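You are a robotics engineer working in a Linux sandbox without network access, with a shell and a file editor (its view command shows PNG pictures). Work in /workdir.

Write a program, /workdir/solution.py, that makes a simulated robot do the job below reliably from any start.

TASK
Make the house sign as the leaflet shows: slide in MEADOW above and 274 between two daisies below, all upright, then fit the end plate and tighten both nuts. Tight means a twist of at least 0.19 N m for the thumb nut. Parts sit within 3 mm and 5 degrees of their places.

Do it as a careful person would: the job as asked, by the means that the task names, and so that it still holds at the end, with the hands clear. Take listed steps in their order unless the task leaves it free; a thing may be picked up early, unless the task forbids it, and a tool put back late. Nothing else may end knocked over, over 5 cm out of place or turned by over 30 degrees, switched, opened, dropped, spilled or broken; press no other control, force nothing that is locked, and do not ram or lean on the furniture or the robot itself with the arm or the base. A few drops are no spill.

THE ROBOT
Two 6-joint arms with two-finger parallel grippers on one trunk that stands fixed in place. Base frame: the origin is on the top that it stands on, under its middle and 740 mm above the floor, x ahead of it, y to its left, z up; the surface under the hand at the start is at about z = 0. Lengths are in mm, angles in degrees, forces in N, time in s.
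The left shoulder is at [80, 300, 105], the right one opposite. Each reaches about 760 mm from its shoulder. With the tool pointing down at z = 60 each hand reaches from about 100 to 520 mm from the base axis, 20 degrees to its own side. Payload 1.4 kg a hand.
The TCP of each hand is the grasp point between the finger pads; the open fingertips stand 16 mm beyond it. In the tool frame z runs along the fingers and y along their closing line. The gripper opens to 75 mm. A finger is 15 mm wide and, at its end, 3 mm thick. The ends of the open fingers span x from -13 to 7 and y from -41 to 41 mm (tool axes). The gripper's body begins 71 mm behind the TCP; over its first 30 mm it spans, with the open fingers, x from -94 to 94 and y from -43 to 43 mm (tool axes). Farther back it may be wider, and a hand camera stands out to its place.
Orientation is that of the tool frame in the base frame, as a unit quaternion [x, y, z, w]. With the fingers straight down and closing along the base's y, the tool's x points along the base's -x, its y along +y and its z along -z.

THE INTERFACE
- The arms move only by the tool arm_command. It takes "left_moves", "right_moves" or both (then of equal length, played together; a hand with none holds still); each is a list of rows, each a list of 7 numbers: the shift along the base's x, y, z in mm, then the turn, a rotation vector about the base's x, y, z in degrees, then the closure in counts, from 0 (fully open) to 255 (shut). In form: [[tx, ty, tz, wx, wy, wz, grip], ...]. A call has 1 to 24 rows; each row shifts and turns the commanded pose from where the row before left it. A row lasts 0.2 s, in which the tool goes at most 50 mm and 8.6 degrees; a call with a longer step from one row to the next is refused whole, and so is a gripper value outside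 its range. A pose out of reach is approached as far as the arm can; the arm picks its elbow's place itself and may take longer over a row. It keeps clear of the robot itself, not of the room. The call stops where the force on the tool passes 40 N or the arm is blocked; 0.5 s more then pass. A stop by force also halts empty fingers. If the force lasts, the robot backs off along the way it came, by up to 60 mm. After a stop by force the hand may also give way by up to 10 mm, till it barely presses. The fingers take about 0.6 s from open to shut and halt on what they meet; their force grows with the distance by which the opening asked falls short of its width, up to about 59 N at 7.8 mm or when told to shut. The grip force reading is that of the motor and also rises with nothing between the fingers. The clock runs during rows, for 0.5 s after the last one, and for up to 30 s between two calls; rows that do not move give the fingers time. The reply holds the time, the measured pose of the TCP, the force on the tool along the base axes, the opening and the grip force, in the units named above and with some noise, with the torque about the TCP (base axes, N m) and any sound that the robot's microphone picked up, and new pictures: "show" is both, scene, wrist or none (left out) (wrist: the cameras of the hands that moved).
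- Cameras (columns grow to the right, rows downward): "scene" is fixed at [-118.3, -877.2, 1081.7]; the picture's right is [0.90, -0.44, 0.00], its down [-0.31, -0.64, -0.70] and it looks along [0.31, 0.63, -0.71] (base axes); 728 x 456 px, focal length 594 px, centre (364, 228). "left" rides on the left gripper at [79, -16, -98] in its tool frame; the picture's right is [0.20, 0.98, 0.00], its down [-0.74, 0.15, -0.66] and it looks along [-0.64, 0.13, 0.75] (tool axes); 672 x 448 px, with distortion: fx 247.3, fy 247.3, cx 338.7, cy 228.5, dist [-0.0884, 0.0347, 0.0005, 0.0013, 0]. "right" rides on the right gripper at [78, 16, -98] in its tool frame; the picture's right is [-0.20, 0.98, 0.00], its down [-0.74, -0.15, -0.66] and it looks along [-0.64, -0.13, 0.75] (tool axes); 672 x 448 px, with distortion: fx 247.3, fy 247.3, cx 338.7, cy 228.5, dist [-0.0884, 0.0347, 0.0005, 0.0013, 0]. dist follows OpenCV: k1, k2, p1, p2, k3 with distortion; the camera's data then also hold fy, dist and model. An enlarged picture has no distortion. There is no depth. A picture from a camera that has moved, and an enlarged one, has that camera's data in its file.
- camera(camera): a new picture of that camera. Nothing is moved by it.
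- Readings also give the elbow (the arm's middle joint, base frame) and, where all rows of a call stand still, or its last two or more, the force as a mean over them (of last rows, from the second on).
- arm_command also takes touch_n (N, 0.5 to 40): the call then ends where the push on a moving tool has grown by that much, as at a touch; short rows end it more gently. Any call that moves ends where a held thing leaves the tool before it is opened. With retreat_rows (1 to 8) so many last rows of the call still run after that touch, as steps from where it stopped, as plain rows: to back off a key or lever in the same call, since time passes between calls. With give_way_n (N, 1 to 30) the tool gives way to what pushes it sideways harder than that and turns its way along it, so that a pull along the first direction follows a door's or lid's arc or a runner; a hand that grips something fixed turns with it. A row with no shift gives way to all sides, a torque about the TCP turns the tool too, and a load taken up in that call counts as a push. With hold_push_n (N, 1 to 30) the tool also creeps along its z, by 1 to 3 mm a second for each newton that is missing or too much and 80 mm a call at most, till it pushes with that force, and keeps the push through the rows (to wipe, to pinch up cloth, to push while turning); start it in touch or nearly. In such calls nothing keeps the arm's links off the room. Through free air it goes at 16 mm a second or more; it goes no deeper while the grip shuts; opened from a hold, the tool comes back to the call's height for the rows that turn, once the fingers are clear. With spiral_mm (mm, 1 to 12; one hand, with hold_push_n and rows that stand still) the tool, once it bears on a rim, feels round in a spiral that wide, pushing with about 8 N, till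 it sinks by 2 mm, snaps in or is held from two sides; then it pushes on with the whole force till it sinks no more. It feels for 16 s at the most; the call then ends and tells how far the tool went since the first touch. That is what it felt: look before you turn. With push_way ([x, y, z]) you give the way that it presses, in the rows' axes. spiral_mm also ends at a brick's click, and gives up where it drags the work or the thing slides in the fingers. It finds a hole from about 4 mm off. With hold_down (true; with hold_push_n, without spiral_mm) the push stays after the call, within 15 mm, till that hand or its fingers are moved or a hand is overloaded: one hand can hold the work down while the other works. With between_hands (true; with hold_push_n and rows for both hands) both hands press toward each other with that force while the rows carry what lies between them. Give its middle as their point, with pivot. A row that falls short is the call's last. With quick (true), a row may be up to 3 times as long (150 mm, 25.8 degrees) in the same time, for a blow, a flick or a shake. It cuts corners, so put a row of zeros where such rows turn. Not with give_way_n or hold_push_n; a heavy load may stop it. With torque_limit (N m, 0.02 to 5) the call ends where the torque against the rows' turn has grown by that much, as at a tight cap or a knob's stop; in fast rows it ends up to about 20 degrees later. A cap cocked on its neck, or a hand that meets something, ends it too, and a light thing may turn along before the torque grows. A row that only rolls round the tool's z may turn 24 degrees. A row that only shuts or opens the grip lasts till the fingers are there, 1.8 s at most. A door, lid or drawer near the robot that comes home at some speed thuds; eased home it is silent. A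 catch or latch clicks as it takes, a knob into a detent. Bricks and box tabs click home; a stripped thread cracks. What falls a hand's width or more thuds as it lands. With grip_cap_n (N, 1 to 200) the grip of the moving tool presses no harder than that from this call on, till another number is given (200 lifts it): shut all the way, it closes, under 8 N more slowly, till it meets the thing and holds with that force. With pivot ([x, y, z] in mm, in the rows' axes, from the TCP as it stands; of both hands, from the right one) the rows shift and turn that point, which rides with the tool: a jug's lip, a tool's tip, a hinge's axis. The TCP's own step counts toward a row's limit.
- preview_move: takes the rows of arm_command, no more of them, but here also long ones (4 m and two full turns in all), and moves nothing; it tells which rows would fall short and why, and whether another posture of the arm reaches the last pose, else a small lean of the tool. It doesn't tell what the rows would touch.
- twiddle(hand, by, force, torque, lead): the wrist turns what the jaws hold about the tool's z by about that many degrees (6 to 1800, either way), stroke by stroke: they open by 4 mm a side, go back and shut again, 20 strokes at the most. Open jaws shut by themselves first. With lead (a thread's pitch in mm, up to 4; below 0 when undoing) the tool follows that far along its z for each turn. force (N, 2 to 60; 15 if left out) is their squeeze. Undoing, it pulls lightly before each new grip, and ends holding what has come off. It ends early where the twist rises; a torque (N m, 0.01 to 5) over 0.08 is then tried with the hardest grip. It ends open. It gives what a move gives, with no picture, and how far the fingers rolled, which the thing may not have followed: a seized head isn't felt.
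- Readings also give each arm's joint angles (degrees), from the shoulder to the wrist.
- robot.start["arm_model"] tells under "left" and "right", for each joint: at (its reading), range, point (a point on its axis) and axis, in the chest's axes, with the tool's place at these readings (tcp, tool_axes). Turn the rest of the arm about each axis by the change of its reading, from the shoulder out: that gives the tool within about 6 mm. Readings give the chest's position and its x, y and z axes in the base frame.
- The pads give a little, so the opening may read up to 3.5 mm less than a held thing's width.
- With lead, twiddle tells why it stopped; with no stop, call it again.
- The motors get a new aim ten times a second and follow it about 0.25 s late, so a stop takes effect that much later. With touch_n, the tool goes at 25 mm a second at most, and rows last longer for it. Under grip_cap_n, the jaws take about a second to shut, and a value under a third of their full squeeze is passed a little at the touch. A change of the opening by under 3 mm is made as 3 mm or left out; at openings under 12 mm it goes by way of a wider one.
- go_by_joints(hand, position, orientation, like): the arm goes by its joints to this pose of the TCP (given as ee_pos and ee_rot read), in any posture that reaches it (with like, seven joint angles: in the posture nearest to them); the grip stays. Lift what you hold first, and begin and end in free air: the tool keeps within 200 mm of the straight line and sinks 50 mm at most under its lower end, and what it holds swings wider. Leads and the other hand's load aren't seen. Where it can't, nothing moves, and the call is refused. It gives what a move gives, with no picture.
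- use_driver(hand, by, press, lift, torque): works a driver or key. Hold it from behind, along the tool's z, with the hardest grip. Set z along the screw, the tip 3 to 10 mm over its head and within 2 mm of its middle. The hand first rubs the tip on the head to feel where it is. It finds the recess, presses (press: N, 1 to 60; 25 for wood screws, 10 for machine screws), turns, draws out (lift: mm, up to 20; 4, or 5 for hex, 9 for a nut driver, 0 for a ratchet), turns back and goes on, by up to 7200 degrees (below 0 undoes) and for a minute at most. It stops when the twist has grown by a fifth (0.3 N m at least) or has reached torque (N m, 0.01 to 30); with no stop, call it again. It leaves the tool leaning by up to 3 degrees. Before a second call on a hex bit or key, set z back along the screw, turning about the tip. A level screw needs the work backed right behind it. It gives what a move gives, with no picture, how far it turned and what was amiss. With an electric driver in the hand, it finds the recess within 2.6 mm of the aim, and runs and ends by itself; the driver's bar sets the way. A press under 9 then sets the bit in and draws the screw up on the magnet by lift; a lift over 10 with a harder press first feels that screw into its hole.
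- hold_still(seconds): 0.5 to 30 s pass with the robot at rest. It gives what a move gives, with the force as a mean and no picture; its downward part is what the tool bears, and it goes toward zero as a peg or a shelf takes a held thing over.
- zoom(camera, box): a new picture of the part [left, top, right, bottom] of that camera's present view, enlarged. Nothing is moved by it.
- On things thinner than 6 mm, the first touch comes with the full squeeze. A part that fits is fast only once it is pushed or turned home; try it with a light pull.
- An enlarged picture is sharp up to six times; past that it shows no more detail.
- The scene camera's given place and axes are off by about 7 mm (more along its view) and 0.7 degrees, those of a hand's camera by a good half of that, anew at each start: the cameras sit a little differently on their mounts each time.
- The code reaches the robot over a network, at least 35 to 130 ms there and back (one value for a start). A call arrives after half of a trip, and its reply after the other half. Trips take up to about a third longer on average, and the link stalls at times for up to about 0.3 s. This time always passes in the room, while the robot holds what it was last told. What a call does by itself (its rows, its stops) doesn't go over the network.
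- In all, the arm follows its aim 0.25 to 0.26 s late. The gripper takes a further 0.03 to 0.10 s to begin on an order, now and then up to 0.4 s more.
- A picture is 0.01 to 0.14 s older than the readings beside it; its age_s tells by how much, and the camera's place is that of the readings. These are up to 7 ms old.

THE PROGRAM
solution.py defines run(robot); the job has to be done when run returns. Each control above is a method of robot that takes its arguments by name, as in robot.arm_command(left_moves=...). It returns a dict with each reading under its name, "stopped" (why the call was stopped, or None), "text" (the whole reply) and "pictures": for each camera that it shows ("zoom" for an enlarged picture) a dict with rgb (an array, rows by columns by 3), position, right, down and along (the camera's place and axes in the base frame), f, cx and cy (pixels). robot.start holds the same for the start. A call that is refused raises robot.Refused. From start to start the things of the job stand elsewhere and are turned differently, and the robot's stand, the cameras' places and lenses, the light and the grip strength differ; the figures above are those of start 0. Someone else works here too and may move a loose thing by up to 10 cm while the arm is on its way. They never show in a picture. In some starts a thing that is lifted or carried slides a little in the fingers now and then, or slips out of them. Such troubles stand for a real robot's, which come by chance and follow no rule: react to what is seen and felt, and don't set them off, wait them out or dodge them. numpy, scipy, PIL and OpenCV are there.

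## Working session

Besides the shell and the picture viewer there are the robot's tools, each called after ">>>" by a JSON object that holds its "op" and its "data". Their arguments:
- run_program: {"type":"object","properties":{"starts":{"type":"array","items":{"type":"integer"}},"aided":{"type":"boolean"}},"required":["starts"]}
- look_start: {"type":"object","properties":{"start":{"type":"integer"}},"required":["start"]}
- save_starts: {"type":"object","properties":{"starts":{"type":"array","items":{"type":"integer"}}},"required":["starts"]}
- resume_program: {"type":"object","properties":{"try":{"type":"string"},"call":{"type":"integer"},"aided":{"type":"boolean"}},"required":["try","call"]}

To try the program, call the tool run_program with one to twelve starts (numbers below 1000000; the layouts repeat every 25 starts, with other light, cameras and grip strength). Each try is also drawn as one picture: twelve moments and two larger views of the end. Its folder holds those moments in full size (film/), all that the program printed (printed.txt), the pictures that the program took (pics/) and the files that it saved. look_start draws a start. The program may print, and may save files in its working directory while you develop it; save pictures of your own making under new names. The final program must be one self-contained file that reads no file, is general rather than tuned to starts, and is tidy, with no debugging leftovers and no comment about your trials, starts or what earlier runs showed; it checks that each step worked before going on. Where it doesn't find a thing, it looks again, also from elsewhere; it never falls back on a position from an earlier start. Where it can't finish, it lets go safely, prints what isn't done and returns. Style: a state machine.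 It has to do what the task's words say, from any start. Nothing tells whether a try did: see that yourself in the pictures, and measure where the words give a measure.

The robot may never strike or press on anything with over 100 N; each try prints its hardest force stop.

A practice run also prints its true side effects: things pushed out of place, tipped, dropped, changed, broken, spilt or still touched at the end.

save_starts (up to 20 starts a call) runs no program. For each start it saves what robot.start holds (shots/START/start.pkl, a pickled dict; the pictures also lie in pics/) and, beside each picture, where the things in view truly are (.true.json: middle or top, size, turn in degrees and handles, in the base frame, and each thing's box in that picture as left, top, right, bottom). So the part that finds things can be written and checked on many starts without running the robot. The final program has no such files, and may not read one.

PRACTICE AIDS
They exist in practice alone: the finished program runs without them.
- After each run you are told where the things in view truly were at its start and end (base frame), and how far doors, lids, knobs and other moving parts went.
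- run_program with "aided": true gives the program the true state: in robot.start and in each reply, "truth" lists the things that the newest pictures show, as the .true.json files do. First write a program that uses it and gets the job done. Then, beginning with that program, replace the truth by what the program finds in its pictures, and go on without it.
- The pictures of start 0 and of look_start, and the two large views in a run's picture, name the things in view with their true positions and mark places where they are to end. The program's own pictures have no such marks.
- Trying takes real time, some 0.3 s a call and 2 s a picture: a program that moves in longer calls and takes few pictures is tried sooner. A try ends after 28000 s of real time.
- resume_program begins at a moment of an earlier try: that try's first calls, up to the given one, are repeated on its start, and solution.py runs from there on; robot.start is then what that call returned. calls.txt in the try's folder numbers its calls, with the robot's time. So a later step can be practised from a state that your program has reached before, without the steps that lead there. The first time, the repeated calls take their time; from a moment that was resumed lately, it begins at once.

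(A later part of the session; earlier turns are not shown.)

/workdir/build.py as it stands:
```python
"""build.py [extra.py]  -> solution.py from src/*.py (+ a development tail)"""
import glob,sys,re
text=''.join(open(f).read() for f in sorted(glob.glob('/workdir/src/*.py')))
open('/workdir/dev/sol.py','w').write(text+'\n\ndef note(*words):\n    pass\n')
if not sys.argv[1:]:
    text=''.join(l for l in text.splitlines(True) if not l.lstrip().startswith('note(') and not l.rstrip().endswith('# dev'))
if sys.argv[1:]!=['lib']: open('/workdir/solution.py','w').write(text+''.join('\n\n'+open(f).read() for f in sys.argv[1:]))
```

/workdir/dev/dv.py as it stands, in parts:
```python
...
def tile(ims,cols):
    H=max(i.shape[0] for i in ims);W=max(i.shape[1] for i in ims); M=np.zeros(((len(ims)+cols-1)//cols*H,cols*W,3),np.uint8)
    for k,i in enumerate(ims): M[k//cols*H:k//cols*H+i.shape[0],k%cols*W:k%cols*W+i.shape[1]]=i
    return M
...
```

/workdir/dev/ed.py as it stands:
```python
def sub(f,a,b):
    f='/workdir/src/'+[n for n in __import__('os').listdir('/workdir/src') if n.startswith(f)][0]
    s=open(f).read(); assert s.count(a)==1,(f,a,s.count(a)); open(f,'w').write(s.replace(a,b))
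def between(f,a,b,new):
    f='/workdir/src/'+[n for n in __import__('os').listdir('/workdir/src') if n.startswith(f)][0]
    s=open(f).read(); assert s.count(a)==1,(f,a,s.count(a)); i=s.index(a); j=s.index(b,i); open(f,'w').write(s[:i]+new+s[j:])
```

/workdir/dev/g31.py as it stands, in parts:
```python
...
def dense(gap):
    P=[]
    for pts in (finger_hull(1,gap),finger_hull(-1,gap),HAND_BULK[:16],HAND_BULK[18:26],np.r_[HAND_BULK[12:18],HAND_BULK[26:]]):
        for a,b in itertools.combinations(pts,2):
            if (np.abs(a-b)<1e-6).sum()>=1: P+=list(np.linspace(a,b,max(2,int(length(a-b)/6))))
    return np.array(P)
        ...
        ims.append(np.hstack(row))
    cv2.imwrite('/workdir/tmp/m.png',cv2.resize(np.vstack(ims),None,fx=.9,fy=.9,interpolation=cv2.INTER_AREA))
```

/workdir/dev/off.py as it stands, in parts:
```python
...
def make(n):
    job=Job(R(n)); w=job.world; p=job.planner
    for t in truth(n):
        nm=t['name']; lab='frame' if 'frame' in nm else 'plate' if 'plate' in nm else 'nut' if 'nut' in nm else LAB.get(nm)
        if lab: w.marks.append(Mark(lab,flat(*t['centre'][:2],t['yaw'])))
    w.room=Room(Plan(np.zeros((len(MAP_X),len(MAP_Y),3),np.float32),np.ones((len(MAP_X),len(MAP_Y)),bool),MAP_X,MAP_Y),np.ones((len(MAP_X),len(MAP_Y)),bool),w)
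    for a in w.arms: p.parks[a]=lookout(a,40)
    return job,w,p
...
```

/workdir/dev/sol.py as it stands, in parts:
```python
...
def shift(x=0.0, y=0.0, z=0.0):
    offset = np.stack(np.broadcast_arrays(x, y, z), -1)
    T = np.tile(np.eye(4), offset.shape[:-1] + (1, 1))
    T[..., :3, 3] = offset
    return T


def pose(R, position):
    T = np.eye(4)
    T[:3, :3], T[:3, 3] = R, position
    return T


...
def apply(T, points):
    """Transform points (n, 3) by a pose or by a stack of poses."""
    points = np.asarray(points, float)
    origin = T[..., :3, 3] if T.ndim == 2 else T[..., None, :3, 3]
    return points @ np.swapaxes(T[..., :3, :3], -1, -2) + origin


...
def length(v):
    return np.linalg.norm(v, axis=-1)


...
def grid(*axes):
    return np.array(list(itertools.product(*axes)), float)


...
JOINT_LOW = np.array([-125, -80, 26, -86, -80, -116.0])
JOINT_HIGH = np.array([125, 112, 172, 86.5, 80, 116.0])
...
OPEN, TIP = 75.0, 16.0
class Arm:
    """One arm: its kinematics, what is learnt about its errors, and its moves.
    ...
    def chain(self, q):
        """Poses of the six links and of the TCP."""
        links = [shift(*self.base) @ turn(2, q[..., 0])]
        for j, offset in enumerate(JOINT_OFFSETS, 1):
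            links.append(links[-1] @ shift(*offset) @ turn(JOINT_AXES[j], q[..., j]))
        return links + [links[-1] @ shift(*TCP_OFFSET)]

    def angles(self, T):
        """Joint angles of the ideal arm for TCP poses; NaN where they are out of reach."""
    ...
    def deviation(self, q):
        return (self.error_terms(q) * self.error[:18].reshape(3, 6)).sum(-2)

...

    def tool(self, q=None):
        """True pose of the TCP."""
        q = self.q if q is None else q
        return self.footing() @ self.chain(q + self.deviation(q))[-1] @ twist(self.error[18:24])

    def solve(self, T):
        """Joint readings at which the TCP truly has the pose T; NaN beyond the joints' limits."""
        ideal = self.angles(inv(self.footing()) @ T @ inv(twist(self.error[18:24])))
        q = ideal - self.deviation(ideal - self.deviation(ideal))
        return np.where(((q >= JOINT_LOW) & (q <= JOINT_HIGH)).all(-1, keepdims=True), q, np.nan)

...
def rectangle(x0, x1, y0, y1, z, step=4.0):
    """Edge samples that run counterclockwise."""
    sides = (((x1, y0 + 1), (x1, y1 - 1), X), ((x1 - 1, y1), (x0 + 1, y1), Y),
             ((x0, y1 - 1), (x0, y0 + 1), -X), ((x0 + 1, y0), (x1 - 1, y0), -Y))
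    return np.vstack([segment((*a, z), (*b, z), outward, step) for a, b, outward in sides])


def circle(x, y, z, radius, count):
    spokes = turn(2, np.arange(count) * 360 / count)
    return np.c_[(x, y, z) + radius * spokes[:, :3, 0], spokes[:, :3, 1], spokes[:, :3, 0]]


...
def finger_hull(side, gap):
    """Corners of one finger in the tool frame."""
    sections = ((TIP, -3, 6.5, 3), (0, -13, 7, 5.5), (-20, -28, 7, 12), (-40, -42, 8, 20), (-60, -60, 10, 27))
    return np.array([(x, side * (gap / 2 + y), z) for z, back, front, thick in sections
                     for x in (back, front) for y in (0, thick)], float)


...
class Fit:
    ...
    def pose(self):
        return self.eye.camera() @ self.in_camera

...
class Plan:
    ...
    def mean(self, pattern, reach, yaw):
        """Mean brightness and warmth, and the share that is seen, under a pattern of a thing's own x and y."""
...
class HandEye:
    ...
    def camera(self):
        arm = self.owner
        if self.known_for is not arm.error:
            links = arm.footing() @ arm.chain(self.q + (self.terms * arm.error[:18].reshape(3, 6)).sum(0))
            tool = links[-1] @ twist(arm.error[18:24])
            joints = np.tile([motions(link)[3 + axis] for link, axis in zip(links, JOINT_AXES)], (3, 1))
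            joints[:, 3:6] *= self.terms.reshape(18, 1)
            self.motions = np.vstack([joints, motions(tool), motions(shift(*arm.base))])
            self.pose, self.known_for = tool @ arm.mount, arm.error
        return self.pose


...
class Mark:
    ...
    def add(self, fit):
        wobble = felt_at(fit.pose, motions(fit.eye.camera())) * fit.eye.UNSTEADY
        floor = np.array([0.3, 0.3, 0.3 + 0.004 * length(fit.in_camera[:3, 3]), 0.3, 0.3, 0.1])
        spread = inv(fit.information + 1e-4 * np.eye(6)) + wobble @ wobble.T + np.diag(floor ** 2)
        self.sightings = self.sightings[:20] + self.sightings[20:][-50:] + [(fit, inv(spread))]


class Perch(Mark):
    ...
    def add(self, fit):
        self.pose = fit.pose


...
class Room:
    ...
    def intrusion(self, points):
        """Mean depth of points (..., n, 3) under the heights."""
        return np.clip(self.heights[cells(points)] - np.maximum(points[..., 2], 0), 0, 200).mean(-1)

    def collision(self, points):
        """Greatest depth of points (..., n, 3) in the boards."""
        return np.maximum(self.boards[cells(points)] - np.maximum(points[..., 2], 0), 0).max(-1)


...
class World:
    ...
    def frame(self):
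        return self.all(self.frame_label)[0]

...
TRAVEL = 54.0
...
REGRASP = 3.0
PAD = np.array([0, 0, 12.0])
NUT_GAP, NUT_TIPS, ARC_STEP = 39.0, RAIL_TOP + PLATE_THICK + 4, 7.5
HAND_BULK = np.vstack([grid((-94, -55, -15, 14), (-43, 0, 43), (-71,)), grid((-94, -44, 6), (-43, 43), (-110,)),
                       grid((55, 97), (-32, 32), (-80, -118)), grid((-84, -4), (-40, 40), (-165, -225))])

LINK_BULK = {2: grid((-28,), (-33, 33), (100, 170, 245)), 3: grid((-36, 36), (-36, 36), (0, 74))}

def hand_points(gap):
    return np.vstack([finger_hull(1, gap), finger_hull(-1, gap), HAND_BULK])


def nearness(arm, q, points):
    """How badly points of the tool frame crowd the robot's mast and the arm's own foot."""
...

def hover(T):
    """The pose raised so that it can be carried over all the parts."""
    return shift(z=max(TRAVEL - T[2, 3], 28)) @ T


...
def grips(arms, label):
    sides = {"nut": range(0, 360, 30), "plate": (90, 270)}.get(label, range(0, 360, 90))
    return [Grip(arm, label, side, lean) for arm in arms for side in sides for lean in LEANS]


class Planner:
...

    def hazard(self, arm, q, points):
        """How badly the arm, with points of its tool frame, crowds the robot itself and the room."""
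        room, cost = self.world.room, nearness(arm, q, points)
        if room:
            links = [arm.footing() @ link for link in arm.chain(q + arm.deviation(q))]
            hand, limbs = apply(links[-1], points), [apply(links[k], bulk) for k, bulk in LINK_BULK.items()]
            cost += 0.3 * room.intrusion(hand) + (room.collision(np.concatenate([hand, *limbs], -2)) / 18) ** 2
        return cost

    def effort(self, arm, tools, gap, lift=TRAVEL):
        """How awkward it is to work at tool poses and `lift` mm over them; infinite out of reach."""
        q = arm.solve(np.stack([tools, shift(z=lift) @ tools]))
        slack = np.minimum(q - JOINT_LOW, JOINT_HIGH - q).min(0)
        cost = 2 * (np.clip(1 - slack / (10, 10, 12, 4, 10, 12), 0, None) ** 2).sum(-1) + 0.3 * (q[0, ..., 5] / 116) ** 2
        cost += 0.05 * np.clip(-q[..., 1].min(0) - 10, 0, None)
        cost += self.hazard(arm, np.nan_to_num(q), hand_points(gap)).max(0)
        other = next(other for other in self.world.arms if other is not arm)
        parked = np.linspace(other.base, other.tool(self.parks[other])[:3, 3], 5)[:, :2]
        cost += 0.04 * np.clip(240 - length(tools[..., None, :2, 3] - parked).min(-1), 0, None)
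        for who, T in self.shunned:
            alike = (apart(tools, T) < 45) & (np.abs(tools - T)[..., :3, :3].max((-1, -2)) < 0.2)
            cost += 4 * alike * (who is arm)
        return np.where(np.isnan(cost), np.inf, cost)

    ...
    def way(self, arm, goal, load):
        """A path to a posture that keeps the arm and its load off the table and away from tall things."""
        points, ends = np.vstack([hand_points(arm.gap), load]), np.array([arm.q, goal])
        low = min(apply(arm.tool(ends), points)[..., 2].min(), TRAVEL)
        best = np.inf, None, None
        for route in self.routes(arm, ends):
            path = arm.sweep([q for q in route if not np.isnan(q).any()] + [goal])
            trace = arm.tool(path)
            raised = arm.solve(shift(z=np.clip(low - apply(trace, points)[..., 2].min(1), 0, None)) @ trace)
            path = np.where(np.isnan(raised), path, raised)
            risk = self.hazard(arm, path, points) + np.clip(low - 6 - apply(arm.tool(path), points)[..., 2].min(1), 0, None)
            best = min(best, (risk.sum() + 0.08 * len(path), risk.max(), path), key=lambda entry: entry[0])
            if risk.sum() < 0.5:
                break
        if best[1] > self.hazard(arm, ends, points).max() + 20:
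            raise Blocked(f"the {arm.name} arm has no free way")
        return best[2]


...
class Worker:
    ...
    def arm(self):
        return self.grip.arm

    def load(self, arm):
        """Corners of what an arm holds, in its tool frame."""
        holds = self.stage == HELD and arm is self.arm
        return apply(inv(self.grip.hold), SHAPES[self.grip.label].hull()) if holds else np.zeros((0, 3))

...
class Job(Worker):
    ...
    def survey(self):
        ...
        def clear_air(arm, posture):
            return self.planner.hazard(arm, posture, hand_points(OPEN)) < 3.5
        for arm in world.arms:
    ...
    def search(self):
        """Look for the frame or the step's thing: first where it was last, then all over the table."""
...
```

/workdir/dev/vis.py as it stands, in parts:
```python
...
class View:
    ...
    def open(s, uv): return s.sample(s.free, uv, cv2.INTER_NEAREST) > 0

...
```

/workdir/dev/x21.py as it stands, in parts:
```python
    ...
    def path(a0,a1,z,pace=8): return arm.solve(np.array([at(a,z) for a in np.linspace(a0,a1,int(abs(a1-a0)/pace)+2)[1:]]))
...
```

```bash
cd /workdir; cat > dev/g41.py <<'EOF'
import pickle,re,collections,sys
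sys.path.insert(0,'/workdir/dev')
from sol import *
np.set_printoptions(precision=1,suppress=True,linewidth=200)
RUNS=['028_start6','028_start7','028_start24','028_start11']
def data():
    out=[]; why=collections.Counter()
    for run in RUNS:
        D,cam,start=pickle.load(open(f'/workdir/runs/{run}/body.pkl','rb'))
        for d in D:
            m=re.search(r"\(row (\d+): ([^;]*); short by ([\d.]+) mm and ([\d.]+)",d['text'])
            if not m: why[d['text'][:40]]+=1; continue
            k=int(m[1])-1
            if k<=d['lead'] : why['early '+m[2][:40]]+=1; continue
            why[(d['kind'],m[2][:50])]+=1
            if float(m[4])>1 or 'meet' not in m[2]: continue
            u=d['T'][k-1][:3,3]-d['T'][k][:3,3]; T=shift(*(u/10*min(float(m[3]),12)))@d['T'][k]
            out.append(dict(run=run,cam=np.array(cam),start=start,arm=d['arm'],kind=d['kind'],T=T,base=d['base'],gap=d['gap'],other=d['other'],why=m[2],short=float(m[3]),u=u/10))
    return out,why
if __name__=='__main__':
    B,why=data()
    for k,v in why.most_common(): print(v,k)
    print(len(B),np.histogram([b['short'] for b in B],np.arange(0,16))[0], B[0]['base'])
    print(B[0]['start']['arm_model']['left']['point'])
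EOF
python dev/g41.py
```

```text
1680 (1, "the arm would meet the robot's body")
1289 (0, "the arm would meet the robot's body")
1026 every row is in reach
706 (2, "the arm would meet the robot's body")
510 (2, 'the arm would meet the other arm')
291 early the arm would meet the robot's body
258 early the arm would meet the other arm
4185 [  0   0   0  38 522 527 389 376 435 460 452 412 374 190  10] [ 60. 300. 105.]
[[60.0, 300.0, -40.9], [80.0, 299.8, 0.0], [80.0, 299.8, 0.0], [192.5, 299.0, 238.9], [444.5, 297.0, 249.3], [482.7, 296.8, 174.6], [442.6, 296.8, 140.0]]
```

```bash
cd /workdir; cat > dev/g42.py <<'EOF'
from g41 import *
from g31 import dense
B,_=data(); P={g:dense(g) for g in (0,45,75)}
ims=[]
def panel(S,c,txt):
    im=np.full((260,260,3),255,np.uint8); i=np.round(130-(S[:,0]-c[0])).astype(int); j=np.round(130-(S[:,1]-c[1])).astype(int); ok=(i>=0)&(i<260)&(j>=0)&(j<260)
    n=np.zeros((260,260)); np.add.at(n,(i[ok],j[ok]),1); im[n>0]=(230,200,160); im[n>2]=(200,120,0)
    for r in (50,100): cv2.circle(im,(130,130),r,(0,0,255))
    cv2.putText(im,txt,(5,250),0,.45,(0,0,0)); cv2.rectangle(im,(0,0),(259,259),(0,0,0)); return im
Zs=((0,25),(25,50),(50,75),(75,100),(100,130),(130,170),(170,230))
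for name,sel,c in [(r[4:],lambda b,r=r:b['run']==r and b['kind']==0,(0,0)) for r in RUNS]+[('ownL',lambda b:b['kind']==1 and b['arm']=='left',(60,300)),('otherL',lambda b:b['kind']==2 and b['arm']=='right',(60,300))]:
    W=np.concatenate([apply(b['T'],P[b['gap']]) for b in B if sel(b)])
    ims.append(np.hstack([panel(W[(W[:,2]>=a)&(W[:,2]<z)],c,f'{name} {a}-{z}') for a,z in Zs]))
cv2.imwrite('/workdir/tmp/m.png',np.vstack(ims))
EOF
cd dev; python g42.py
```

```text
(no output)
```

View /workdir/tmp/m.png

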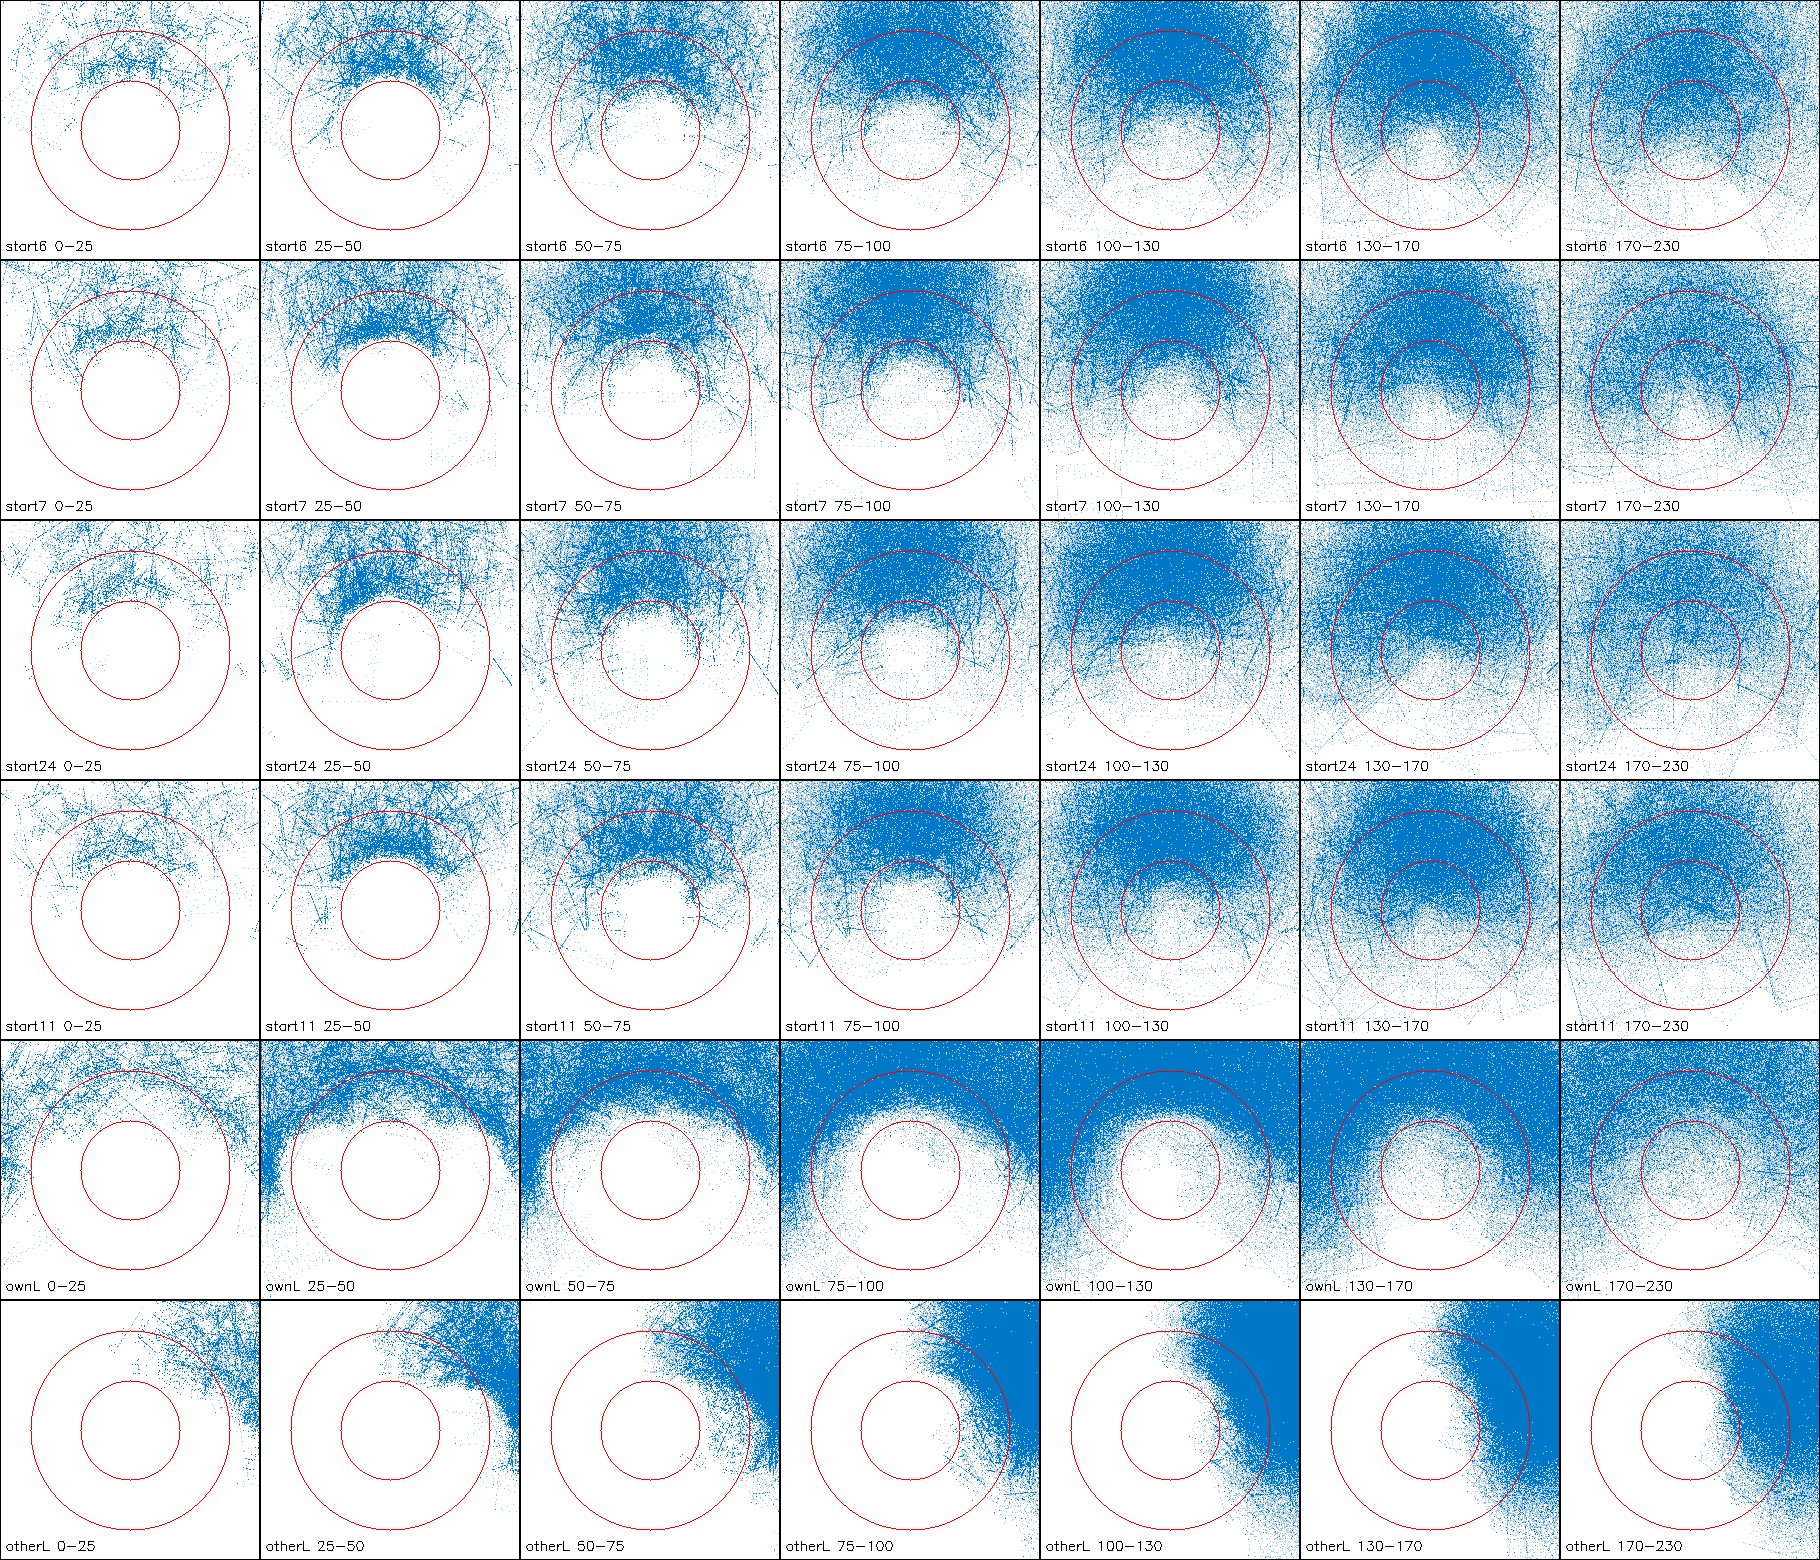

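```bash
cd /workdir; cat > dev/g43.py <<'EOF'
from g41 import *
from scipy.optimize import least_squares
class Rb: pass
def prep():
    B,_=data(); r=Rb(); r.start=B[0]['start']; arms={n:Arm(r,n) for n in('left','right')}
    L=[];O=[];S=[];G=[];keep=[]
    for b in B:
        a=arms[b['arm']]; o=arms['left' if b['arm']=='right' else 'right']; q=a.angles(b['T'])
        if np.isnan(q).any(): continue
        L.append(a.chain(q)); O.append(o.chain(b['other'])); S.append(a.side); G.append(b['gap']); keep.append(b)
    return keep,np.array(L),np.array(O),np.array(S),np.array(G,float)
if __name__=='__main__':
    B,L,O,S,G=prep(); pickle.dump(([{k:b[k] for k in('kind','why','u','run')} for b in B],L,O,S,G),open('/workdir/tmp/body.pkl','wb'))
    r=Rb(); r.start=B[0]['start']; arms={n:Arm(r,n) for n in('left','right')}
    c=np.array([18-6*np.sqrt(nearness(arms[b['arm']],arms[b['arm']].angles(b['T']),hand_points(b['gap']))) for b in B]); K=np.array([b['kind'] for b in B])
    for k in range(3): print(k,np.percentile(c[K==k],[1,5,25,50,75,95,99]))
EOF
cd dev; python g43.py; python -c "import torch" ; python -c "import jax"; python -c "import numba"; nproc
```

```text
0 [-21.1 -18.1  -9.6  -3.1   0.8  13.3  18. ]
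1 [-36.5 -22.   -6.4  -1.8   1.9   9.1  18. ]
2 [18. 18. 18. 18. 18. 18. 18.]
2Traceback (most recent call last):
  File "<string>", line 1, in <module>
    import torch
ModuleNotFoundError: No module named 'torch'
Traceback (most recent call last):
  File "<string>", line 1, in <module>
    import jax
ModuleNotFoundError: No module named 'jax'
Traceback (most recent call last):
  File "<string>", line 1, in <module>
    import numba
ModuleNotFoundError: No module named 'numba'
```

```bash
cd /workdir; cat > dev/g44.py <<'EOF'
import pickle,sys,numpy as np
np.set_printoptions(precision=1,suppress=True,linewidth=200)
B,L,O,S,G=pickle.load(open('/workdir/tmp/body.pkl','rb')); K=np.array([b['kind'] for b in B])
# spheres: link, type, x,y,z,r
SP=[(6,'f',1,2,12,4),(6,'f',-3,3,-5,8),(6,'f',-12,6,-28,14),(6,'f',-35,10,-52,14),(6,'f',-5,10,-55,14),
    (6,'s',-80,28,-85,14),(6,'s',-44,30,-88,16),(6,'s',-5,30,-85,14),(6,'m',-44,0,-115,36),(6,'m',-44,0,-150,34),
    (6,'c',82,-16,-100,16),(6,'c',50,-10,-112,10),(6,'c',15,-5,-120,10),(6,'s',-80,10,-75,10),
    (4,'m',0,0,0,36),(4,'m',30,0,0,25),(4,'m',-30,0,0,25),(3,'m',0,0,0,38),(3,'s',0,20,35,20),(2,'m',-55,0,190,30),(2,'m',-55,0,120,30)]
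# capsules: frame, type, a, b, r   (type v: on the middle plane, y: a mirrored in y is b)
CP=[('w','v',0,0,0,0,0,22,54),('w','v',0,0,30,-10,0,70,42),('w','v',-10,0,70,-150,0,400,32),
    ('b','y',0,72,-95,0,0,0,50),('b','y',0,50,-60,0,0,0,50),('b','v',0,0,-90,0,0,-45,58),
    (0,'y',20,15,0,0,0,0,45),(1,'v',0,0,0,0,0,264,42),('o2','v',-50,0,0,-55,0,245,45)]
def unpack(SP,CP): return np.array([s[2:] for s in SP],float),np.array([c[2:] for c in CP],float)
def build(sp,cp,idx):
    n=len(idx); Pm=[];Pi=[];Pr=[];Ps=[]
    for i,(link,t,*_) in enumerate(SP):
        for sg in ((1,-1) if t in 'fs' else (1,)):
            m=np.ones((n,3)); m[:,1]=0 if t=='m' else S[idx] if t=='c' else sg
            loc=sp[i,:3]*m
            if t=='f': loc[:,1]+=sg*G[idx]/2
            T=L[idx,link]; Pm.append(np.einsum('nij,nj->ni',T[:,:3,:3],loc)+T[:,:3,3]); Pi.append(i); Pr.append(T[:,:3,:3]*m[:,None,:]); Ps.append(link)
    C=[]
    for j,(fr,t,*_) in enumerate(CP):
        if fr=='w': Ts=[(np.tile(np.eye(4),(n,1,1)),0)]
        elif fr=='b':
            Ts=[]
            for X in (L,O): T=np.tile(np.eye(4),(n,1,1)); T[:,:3,3]=X[idx,0,:3,3]; Ts.append((T,0))
        elif fr=='o2': Ts=[(O[idx,2],0)]
        else: Ts=[(L[idx,fr],1),(O[idx,fr],0)]
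        for T,own in Ts:
            ma,mb=(np.array([1,0,1.]),)*2 if t=='v' else (np.ones(3),np.array([1,-1,1.]))
            a=cp[j,:3]*ma; b=cp[j,3:6]*mb if t=='v' else cp[j,:3]*mb; R=T[:,:3,:3]
            C.append((j,t,R@a+T[:,:3,3],R@b+T[:,:3,3],R*ma,R*mb,own))
    return np.stack(Pm,1),np.array(Pi),np.stack(Pr,1),np.array(Ps),C
def ev(sp,cp,idx,tau,grad=True):
    P,Pi,Pr,Ps,C=build(sp,cp,idx); A=np.stack([c[2] for c in C],1)[:,None]; D=np.stack([c[3] for c in C],1)[:,None]-A; Ci=np.array([c[0] for c in C]); own=np.array([c[6] for c in C])
    V=P[:,:,None]-A; t=np.clip((V*D).sum(-1)/((D*D).sum(-1)+1e-6),0,1); V=V-t[...,None]*D; n=np.sqrt((V*V).sum(-1))
    d=n-sp[Pi,3][:,None]-cp[Ci,6]+999*((Ps<4)[:,None]&(own>0)); m=d.min((1,2))
    if not grad: return m,d,Pi,Ci
    w=np.exp(-(d-m[:,None,None])/tau); w/=w.sum((1,2),keepdims=True); r=(w*d).sum((1,2)); g=r/np.sqrt(r*r+4); w=w*g[:,None,None]; N=V/n[...,None]*w[...,None]
    gs=np.zeros_like(sp); gc=np.zeros_like(cp)
    np.add.at(gs,Pi,np.c_[np.einsum('nsi,nsij->sj',N.sum(2),Pr),-w.sum((0,2))])
    for k,(j,ty,_,_,Ra,Rb,_) in enumerate(C):
        ga=-np.einsum('ni,nij->j',(N[:,:,k]*(1-t[:,:,k,None])).sum(1),Ra); gb=-np.einsum('ni,nij->j',(N[:,:,k]*t[:,:,k,None]).sum(1),Rb)
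        gc[j,:3]+=ga; gc[j,slice(3,6) if ty=='v' else slice(0,3)]+=gb; gc[j,6]-=w[:,:,k].sum()
    return gs,gc
def report(sp,cp):
    m,d,Pi,Ci=ev(sp,cp,np.arange(len(B)),1,False); act=d.reshape(len(m),-1).argmin(1); si,ci=Pi[act//len(Ci)],Ci[act%len(Ci)]
    for k in range(3): print(k,np.percentile(m[K==k],[1,5,25,50,75,95,99]))
    for i,s in enumerate(SP): print(s[:2],sp[i],(si==i).sum(),f'{m[si==i].std():.1f}' if (si==i).any() else '')
    for j,c in enumerate(CP): print(c[:2],cp[j],(ci==j).sum(),f'{m[ci==j].std():.1f}' if (ci==j).any() else '')
def train(sp,cp,its,lr=.6,tau0=5):
    rng=np.random.default_rng(0); M=[np.zeros_like(sp),np.zeros_like(cp)]; Vv=[np.zeros_like(sp),np.zeros_like(cp)]
    for it in range(its):
        f=it/its; gs=ev(sp,cp,rng.choice(len(B),300,False),tau0*(1-f)**2+.4)
        for x,g,m,v in zip((sp,cp),gs,M,Vv):
            m*=.9; m+=.1*g; v*=.99; v+=.01*g*g; x-=lr*(1.03-f)*m/(np.sqrt(v/(1-.99**(it+1)))+.3)
        sp[:,3]=np.maximum(sp[:,3],1)
if __name__=='__main__':
    sp,cp=unpack(SP,CP); train(sp,cp,3000); report(sp,cp); pickle.dump((SP,CP,sp,cp),open('/workdir/tmp/bodyfit.pkl','wb'))
EOF
cd dev; time python g44.py
```

```text
0 [-8.3 -4.4 -1.7  0.1  1.8  4.2  6.3]
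1 [-6.4 -4.7 -2.  -0.1  1.6  4.8  7.1]
2 [-7.4 -4.9 -1.8  0.4  2.4  5.3  7.9]
(6, 'f') [-1.7 -0.1  6.1  1.8] 1098 3.3
(6, 'f') [  1.3   7.4 -30.1   2.3] 407 2.5
(6, 'f') [-31.5   2.9 -24.5   6.3] 361 2.8
(6, 'f') [-80.7  14.1 -62.3   8.9] 539 2.9
(6, 'f') [ -6.3  12.5 -61.7   9.9] 415 2.5
(6, 's') [-83.9  31.2 -75.6   4.7] 92 2.5
(6, 's') [-43.3  13.5 -85.3  21.5] 74 2.4
(6, 's') [ -5.1  32.7 -74.8   2.8] 158 2.6
(6, 'm') [-40.1   0.  -93.2  30.1] 7 2.8
(6, 'm') [ -46.5    0.  -143.3   21.9] 7 0.6
(6, 'c') [  87.2  -18.5 -113.2    7.8] 614 2.8
(6, 'c') [ 76.6 -22.8 -97.    1.2] 97 3.9
(6, 'c') [  36.1  -12.5 -112.3    1.5] 13 1.3
(6, 's') [-68.2  10.  -78.2  22.4] 75 2.5
(4, 'm') [ -8.7   0.  -13.2  24.1] 3 0.9
(4, 'm') [ 14.7   0.  -18.3  13.7] 2 0.0
(4, 'm') [-56.6   0.    3.5  33. ] 190 3.6
(3, 'm') [ 0.3  0.   2.5 40.9] 5 0.5
(3, 's') [ 8.1 17.3 27.7 19.2] 5 0.4
(2, 'm') [-54.1   0.  190.9  26.6] 10 2.4
(2, 'm') [-44.3   0.   65.3  45.8] 13 5.5
('w', 'v') [-16.5   0.   12.5   4.8   0.   25.4  57.7] 550 3.2
('w', 'v') [-6.3  0.  32.8 -0.7  0.  80.8 40.8] 304 2.2
('w', 'v') [   3.5    0.    84.1 -117.2    0.   426.    27. ] 422 2.5
('b', 'y') [ -0.5  93.5 -61.6   0.    0.    0.   30.4] 513 3.2
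('b', 'y') [ 21.1  84.3 -60.9   0.    0.    0.   29.7] 839 3.1
('b', 'v') [-17.6   0.  -82.2  14.    0.   -7.8  49.7] 4 1.1
(0, 'y') [14.8 17.3 -3.8  0.   0.   0.  48.3] 335 2.8
(1, 'v') [  8.9   0.   -5.7 -15.6   0.  262.   46.1] 1218 2.9
('o2', 'v') [-49.9   0.   -0.  -55.    0.  245.   45.2] 0 
real	1m34.626s
user	1m21.281s
sys	0m13.412s
```

```bash
cd /workdir; cat > dev/g45.py <<'EOF'
import g44
from g44 import *
SP[:]=[(6,'f',-2,0,8,2),(6,'f',1,7,-30,2),(6,'f',-31,3,-25,6),(6,'f',-81,14,-62,9),(6,'f',-6,12,-62,10),
    (6,'s',-80,26,-77,10),(6,'s',-43,13,-85,21),(6,'s',-5,32,-75,4),(6,'m',-44,0,-140,26),
    (6,'c',87,-18,-113,8),(6,'c',77,-23,-97,3),(6,'c',36,-12,-112,3),
    (3,'m',-57,0,77,33),(3,'m',0,0,60,30),(3,'m',0,0,0,40),(2,'m',-54,0,160,27)]
CP[:]=[('w','v',0,0,0,0,0,25,58),('w','v',-3,0,33,0,0,81,41),('w','v',3,0,84,-117,0,426,27),
    ('b','y',-10,92,-61,0,0,0,30),('b','y',21,85,-61,0,0,0,30),('b','y',21,85,-95,0,0,0,30),
    (0,'y',15,17,-4,0,0,0,48),(1,'v',9,0,-6,-15,0,262,46)]
sp,cp=unpack(SP,CP); train(sp,cp,2500,lr=.35,tau0=2); sp=np.round(sp); cp=np.round(cp); report(sp,cp); pickle.dump((SP,CP,sp,cp),open('/workdir/tmp/bodyfit.pkl','wb'))
m,d,Pi,Ci=ev(sp,cp,np.arange(len(B)),1,False); R=np.array([b['run'] for b in B])
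for r in sorted(set(R)): print(r,[[round(float(m[(R==r)&(K==k)&(S==s)].mean()),1) for k in range(3)] for s in (1,-1)])
EOF
cd dev; time python g45.py; cat off.py; for r in 027_start1 027_start4 027_start6 027_start7 027_start3; do python - <<EOF
import pickle,numpy as np
np.set_printoptions(precision=0,suppress=True)
d=pickle.load(open('/workdir/tmp/room/$r.pkl','rb')); print('$r',[e[24:27] for e in d['errors']])
EOF
done
```

```text
0 [-8.6 -5.2 -2.1 -0.2  1.6  3.9  6.1]
1 [-6.7 -4.8 -2.  -0.2  1.6  4.4  7. ]
2 [-7.2 -5.1 -2.1  0.1  2.3  4.9  9. ]
(6, 'f') [-2. -0.  6.  2.] 1160 3.5
(6, 'f') [  2.   8. -30.   1.] 370 2.3
(6, 'f') [-31.   3. -25.   6.] 339 2.7
(6, 'f') [-81.  14. -62.   9.] 519 3.1
(6, 'f') [ -7.  12. -62.  11.] 437 2.6
(6, 's') [-79.  23. -75.  13.] 184 2.6
(6, 's') [-39.   6. -86.  29.] 93 2.6
(6, 's') [ -5.  33. -75.   2.] 141 2.6
(6, 'm') [ -48.    0. -142.   22.] 8 0.6
(6, 'c') [  89.  -17. -113.    6.] 447 2.4
(6, 'c') [  86.  -28. -109.    1.] 257 3.3
(6, 'c') [  37.  -12. -108.    2.] 10 1.0
(3, 'm') [-59.   0.  76.  31.] 189 3.5
(3, 'm') [21.  0. 53. 25.] 11 2.8
(3, 'm') [-7.  0. 10. 44.] 10 1.3
(2, 'm') [-62.   0. 127.  29.] 10 10.0
('w', 'v') [-11.   0.   6.   5.   0.  26.  58.] 569 3.2
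('w', 'v') [-5.  0. 33. -1.  0. 81. 41.] 297 2.2
('w', 'v') [   3.    0.   84. -117.    0.  426.   27.] 407 3.0
('b', 'y') [ -1.  92. -62.   0.   0.   0.  32.] 493 3.7
('b', 'y') [ 21.  84. -61.   0.   0.   0.  31.] 894 3.0
('b', 'y') [  11.   80. -101.    0.    0.    0.   21.] 2 0.0
(0, 'y') [15. 23. -4.  0.  0.  0. 43.] 280 2.6
(1, 'v') [  9.   0.  -5. -16.   0. 262.  46.] 1243 2.8
028_start11 [[-0.5, -0.3, -0.2], [-0.9, -0.2, 0.2]]
028_start24 [[-0.4, -0.6, 0.2], [-0.4, -0.1, -0.3]]
028_start6 [[0.0, -0.3, -0.1], [0.1, 0.2, 0.3]]
028_start7 [[-0.4, -0.1, 0.6], [-0.3, -0.1, 0.4]]
"""offline planning check of all layouts with a bare room"""
import sys,pickle,time; sys.path.insert(0,'/workdir/dev')
from sol import *
from lay import truth
np.set_printoptions(precision=0,suppress=True,linewidth=170)
LAB={'daisy tile':'daisy',**{f'letter {c.lower()} tile':c for c in 'MEADOW'},**{f'number {w} tile':c for w,c in (('two','2'),('four','4'),('five','5'),('seven','7'))}}
class R:
    Refused=Exception
    def __init__(s,n): s.start=pickle.load(open(f'/workdir/shots/{n}/start.pkl','rb'))
def make(n):
    job=Job(R(n)); w=job.world; p=job.planner
    for t in truth(n):
        nm=t['name']; lab='frame' if 'frame' in nm else 'plate' if 'plate' in nm else 'nut' if 'nut' in nm else LAB.get(nm)
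        if lab: w.marks.append(Mark(lab,flat(*t['centre'][:2],t['yaw'])))
    w.room=Room(Plan(np.zeros((len(MAP_X),len(MAP_Y),3),np.float32),np.ones((len(MAP_X),len(MAP_Y)),bool),MAP_X,MAP_Y),np.ones((len(MAP_X),len(MAP_Y)),bool),w)
    for a in w.arms: p.parks[a]=lookout(a,40)
    return job,w,p
if __name__=='__main__':
  for n in map(int,sys.argv[1:]):
    job,w,p=make(n); out=[]; t=time.time()
    for st in job.steps:
        if not w.all(st.label): out.append(st.label+":-"); continue
        e,m=min(((p.choose_grip(st,m)[1],m) for m in w.all(st.label)),key=lambda x:x[0]); d=p.choose_drag(m)
        out.append(st.label[0]+f':{e:.0f}'+(f'(drag {d[1][:2]} lean {180-tilt_of(d[0].hold):.0f} -> {p.choose_grip(st,Mark(m.label,shift(*d[1])@m.pose))[1]:.0f})' if d else ''))
        w.retire(m)
    for st in job.steps[-2:]:
        out.append('arc '+'/'.join(str(int(len(p.arc(a,w.frame.pose@shift(*st.laid[:2,3])))*ARC_STEP)) for a in w.arms))
    print(n,*out,f'{time.time()-t:.0f}s',flush=True)
027_start1 [array([6., 3., 0.]), array([ 1., -2.,  0.])]
027_start4 [array([13.,  1.,  0.]), array([-16.,  -2.,   0.])]
027_start6 [array([-1.,  4.,  0.]), array([ 7., -4.,  0.])]
027_start7 [array([-11.,   2.,   0.]), array([ 5., -3.,  1.])]
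027_start3 [array([10., -2.,  0.]), array([ 1., -0.,  0.])]
real	1m24.049s
user	1m13.816s
sys	0m10.277s
```

```bash
cd /workdir; cat > /tmp/e1.py <<'EOF'
import sys; sys.path.insert(0,'/workdir/dev')
from ed import *
between('g','LINK_BULK = ','def hover(T):','''LINK_BULK = {2: grid((-28,), (-33, 33), (100, 170, 245)), 3: np.vstack([grid((-36, 36), (-36, 36), (0, 74)), (-88, 0, 76)])}

# The robot keeps balls (middle, radius) on a moving arm out of capsules (two ends, radius) around the rest of it.
FINGER_BALLS = np.array([(-2, 0, 8, 2), (2, 8, -30, 1), (-31, 3, -25, 6), (-81, 14, -62, 9), (-7, 12, -62, 11)])
PALM_BALLS = np.array([(-79, 23, -75, 13), (-39, 6, -86, 29), (-5, 33, -75, 2)])
CAMERA_BALLS = np.array([(89, -17, -113, 6), (86, -28, -109, 1), (37, -12, -108, 2), (-46, 0, -142, 24)])
LINK_BALLS = {2: np.array([(-60, 0, 130, 29)]), 3: np.array([(-59, 0, 76, 31), (21, 0, 53, 25), (-7, 0, 10, 44)])}
MAST = ((-11, 0, 6, 5, 0, 26, 58), (-5, 0, 33, -1, 0, 81, 41), (3, 0, 84, -117, 0, 426, 27))
FOOT = ((-1, 92, -62, -1, -92, -62, 32), (21, 84, -61, 21, -84, -61, 31))
LIMBS = {0: (15, 23, -4, 15, -23, -4, 43), 1: (9, 0, -5, -16, 0, 262, 46), 2: (-55, 0, 0, -60, 0, 260, 60),
         6: (-20, 0, -200, 0, 0, -60, 130)}


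def hand_points(gap):
    return np.vstack([finger_hull(1, gap), finger_hull(-1, gap), HAND_BULK])


def clearance(arm, links, others, gap):
    """Least distance between an arm and the rest of the robot, from the poses of both arms' links."""
    half = np.vstack([FINGER_BALLS + (0, gap / 2, 0, 0), PALM_BALLS])
    groups = {6: np.vstack([half, half * (1, -1, 1, 1), CAMERA_BALLS * (1, arm.side, 1, 1)]), **LINK_BALLS}
    middles = np.concatenate([apply(links[k], balls[:, :3]) for k, balls in groups.items()], -2)
    radii = np.concatenate([balls[:, 3] for balls in groups.values()])

    def distance(T, capsule, count=None):
        start, end = np.split(apply(T, np.reshape(capsule[:6], (2, 3))), 2, -2)
        offsets, axis = middles[..., :count, :] - start, end - start
        along = np.clip(offsets @ np.swapaxes(axis, -1, -2) / length(axis)[..., None] ** 2, 0, 1)
        return (length(offsets - along * axis) - radii[:count]).min(-1) - capsule[6]
    feet = [shift(*np.reshape(chain[0], (-1, 4, 4))[0, :3, 3]) for chain in (links, others)]
    return np.min([distance(np.eye(4), capsule) for capsule in MAST]
                  + [distance(T, capsule) for T in feet for capsule in FOOT]
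                  + [distance(others[k], capsule) for k, capsule in LIMBS.items()]
                  + [distance(links[k], LIMBS[k], len(groups[6])) for k in (0, 1)], 0)


''')
between('g','    def hazard(self','        for who, T in self.shunned:','''    def hazard(self, arm, q, gap, load=NO_LOAD):
        """How badly the arm crowds the room and the robot itself, both as the motors read it and as it truly is."""
        other = next(other for other in self.world.arms if other is not arm)
        links, park, room = arm.links(q), self.parks.get(other, other.q), self.world.room
        free = np.minimum(clearance(arm, arm.chain(q), other.chain(park), gap), clearance(arm, links, other.links(park), gap) + 10)
        cost = (np.clip(12 - free, 0, None) / 4) ** 2
        if room:
            hand = apply(links[-1], np.vstack([hand_points(gap), load]))
            limbs = [apply(links[k], bulk) for k, bulk in LINK_BULK.items()]
            cost += 0.3 * room.intrusion(hand) + (room.collision(np.concatenate([hand, *limbs], -2)) / 18) ** 2
        return cost

    def effort(self, arm, tools, gap, lift=TRAVEL):
        """How awkward it is to work at tool poses and `lift` mm over them; infinite out of reach."""
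        q = arm.solve(np.stack([tools, shift(z=lift) @ tools]))
        slack = np.minimum(q - JOINT_LOW, JOINT_HIGH - q).min(0)
        cost = 2 * (np.clip(1 - slack / (10, 10, 12, 4, 10, 12), 0, None) ** 2).sum(-1) + 0.3 * (q[0, ..., 5] / 116) ** 2
        cost = np.array(cost + 0.05 * np.clip(-q[..., 1].min(0) - 10, 0, None))
        reached = ~np.isnan(cost)
        if reached.any():
            cost[reached] += self.hazard(arm, q[:, reached], gap).max(0)
''')
sub('g','''        points, ends = np.vstack([hand_points(arm.gap), load]), np.array([arm.q, goal])''','''        points, ends = np.vstack([hand_points(arm.gap), load]), np.array([arm.q, goal])''')
sub('g','''            risk = self.hazard(arm, path, points) + np.clip(low - 6 - apply(arm.tool(path), points)[..., 2].min(1), 0, None)
''','''            risk = self.hazard(arm, path, arm.gap, load)
            risk += np.clip(low - 6 - apply(arm.tool(path), points)[..., 2].min(1), 0, None)
''')
sub('g','self.hazard(arm, ends, points).max() + 20','self.hazard(arm, ends, arm.gap, load).max() + 20')
sub('g','''PAD = np.array([0, 0, 12.0])
''','''PAD, NO_LOAD = np.array([0, 0, 12.0]), np.zeros((0, 3))
''')
sub('h','if holds else np.zeros((0, 3))','if holds else NO_LOAD')
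sub('i','self.planner.hazard(arm, posture, hand_points(OPEN)) < 3.5','self.planner.hazard(arm, posture, OPEN) < 3.5')
sub('b','''    def tool(self, q=None):
''','''    def links(self, q):
        """True poses of the six links and of the TCP."""
        footing = self.footing()
        return [footing @ link for link in self.chain(q + self.deviation(q))]

    def tool(self, q=None):
''')
sub('f','''            links = arm.footing() @ arm.chain(self.q + (self.terms * arm.error[:18].reshape(3, 6)).sum(0))''','''            links = arm.footing() @ arm.chain(self.q + (self.terms * arm.error[:18].reshape(3, 6)).sum(0))''')
EOF
python /tmp/e1.py; python build.py lib; cat > dev/off3.py <<'EOF'
"""offline: best clearances in cramped places"""
from off import *
def free(p,g,T,gap):
    a=g.arm; o=[x for x in p.world.arms if x is not a][0]; q=a.solve(np.stack([T,shift(z=TRAVEL)@T]))
    return -99 if np.isnan(q).any() else clearance(a,a.chain(q),o.chain(p.parks[o]),gap).min()
for n in map(int,sys.argv[1:] or range(25)):
    job,w,p=make(n); out=[]; t=time.time()
    for m in w.marks:
        if m.label in('frame','5'): continue
        G=grips(w.arms,m.label); c=np.array([free(p,g,m.pose@g.hold,g.gap) for g in G]); k=c.argmax()
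        if -99<c[k]<25: out.append(f'{m.label}{m.pose[:2,3]}:{c[k]:.0f}({G[k].arm.name[0]},{G[k].lean},n>8:{(c>8).sum()})')
    for st in job.steps[0],job.steps[6],*job.steps[-3:]:
        G=[g for g in grips(w.arms,st.label) if g.fits_frame]; c=np.array([free(p,g,w.frame.pose@st.laid@g.hold,g.gap) for g in G])
        if c.max()<25: out.append(f'lay {st.label}:{c.max():.0f}')
    print(n,*out,flush=True)
EOF
cd dev; time python off3.py
```

```text
0
1 W[134. 228.]:5(l,-30,n>8:0) 4[ 40. 131.]:10(l,-15,n>8:1)
2 E[187. 323.]:25(l,-30,n>8:2) O[134. 400.]:19(l,-30,n>8:3)
3
4 lay nut:18
5
6 lay M:14
7 E[182. 312.]:23(l,-30,n>8:3) lay daisy:23
8 O[177. 263.]:17(l,-30,n>8:5)
9 E[166. 263.]:17(l,-30,n>8:1)
10
11 E[143. 359.]:-4(l,-30,n>8:0) D[155. 278.]:4(l,-30,n>8:0)
12 4[ 138. -210.]:17(r,-30,n>8:2)
13 O[184. 264.]:25(l,-30,n>8:4)
14 O[147. 260.]:12(l,-30,n>8:1)
15
16 lay nut:-99
17 E[153. 279.]:11(l,-30,n>8:1)
18
19 2[152. 317.]:-6(l,-30,n>8:0)
20
21 A[138. 221.]:23(l,-30,n>8:2)
22
23 E[  7. 169.]:15(r,15,n>8:3) W[  88. -148.]:10(r,-30,n>8:2)
24 lay daisy:25
real	0m31.655s
user	0m31.617s
sys	0m0.156s
```

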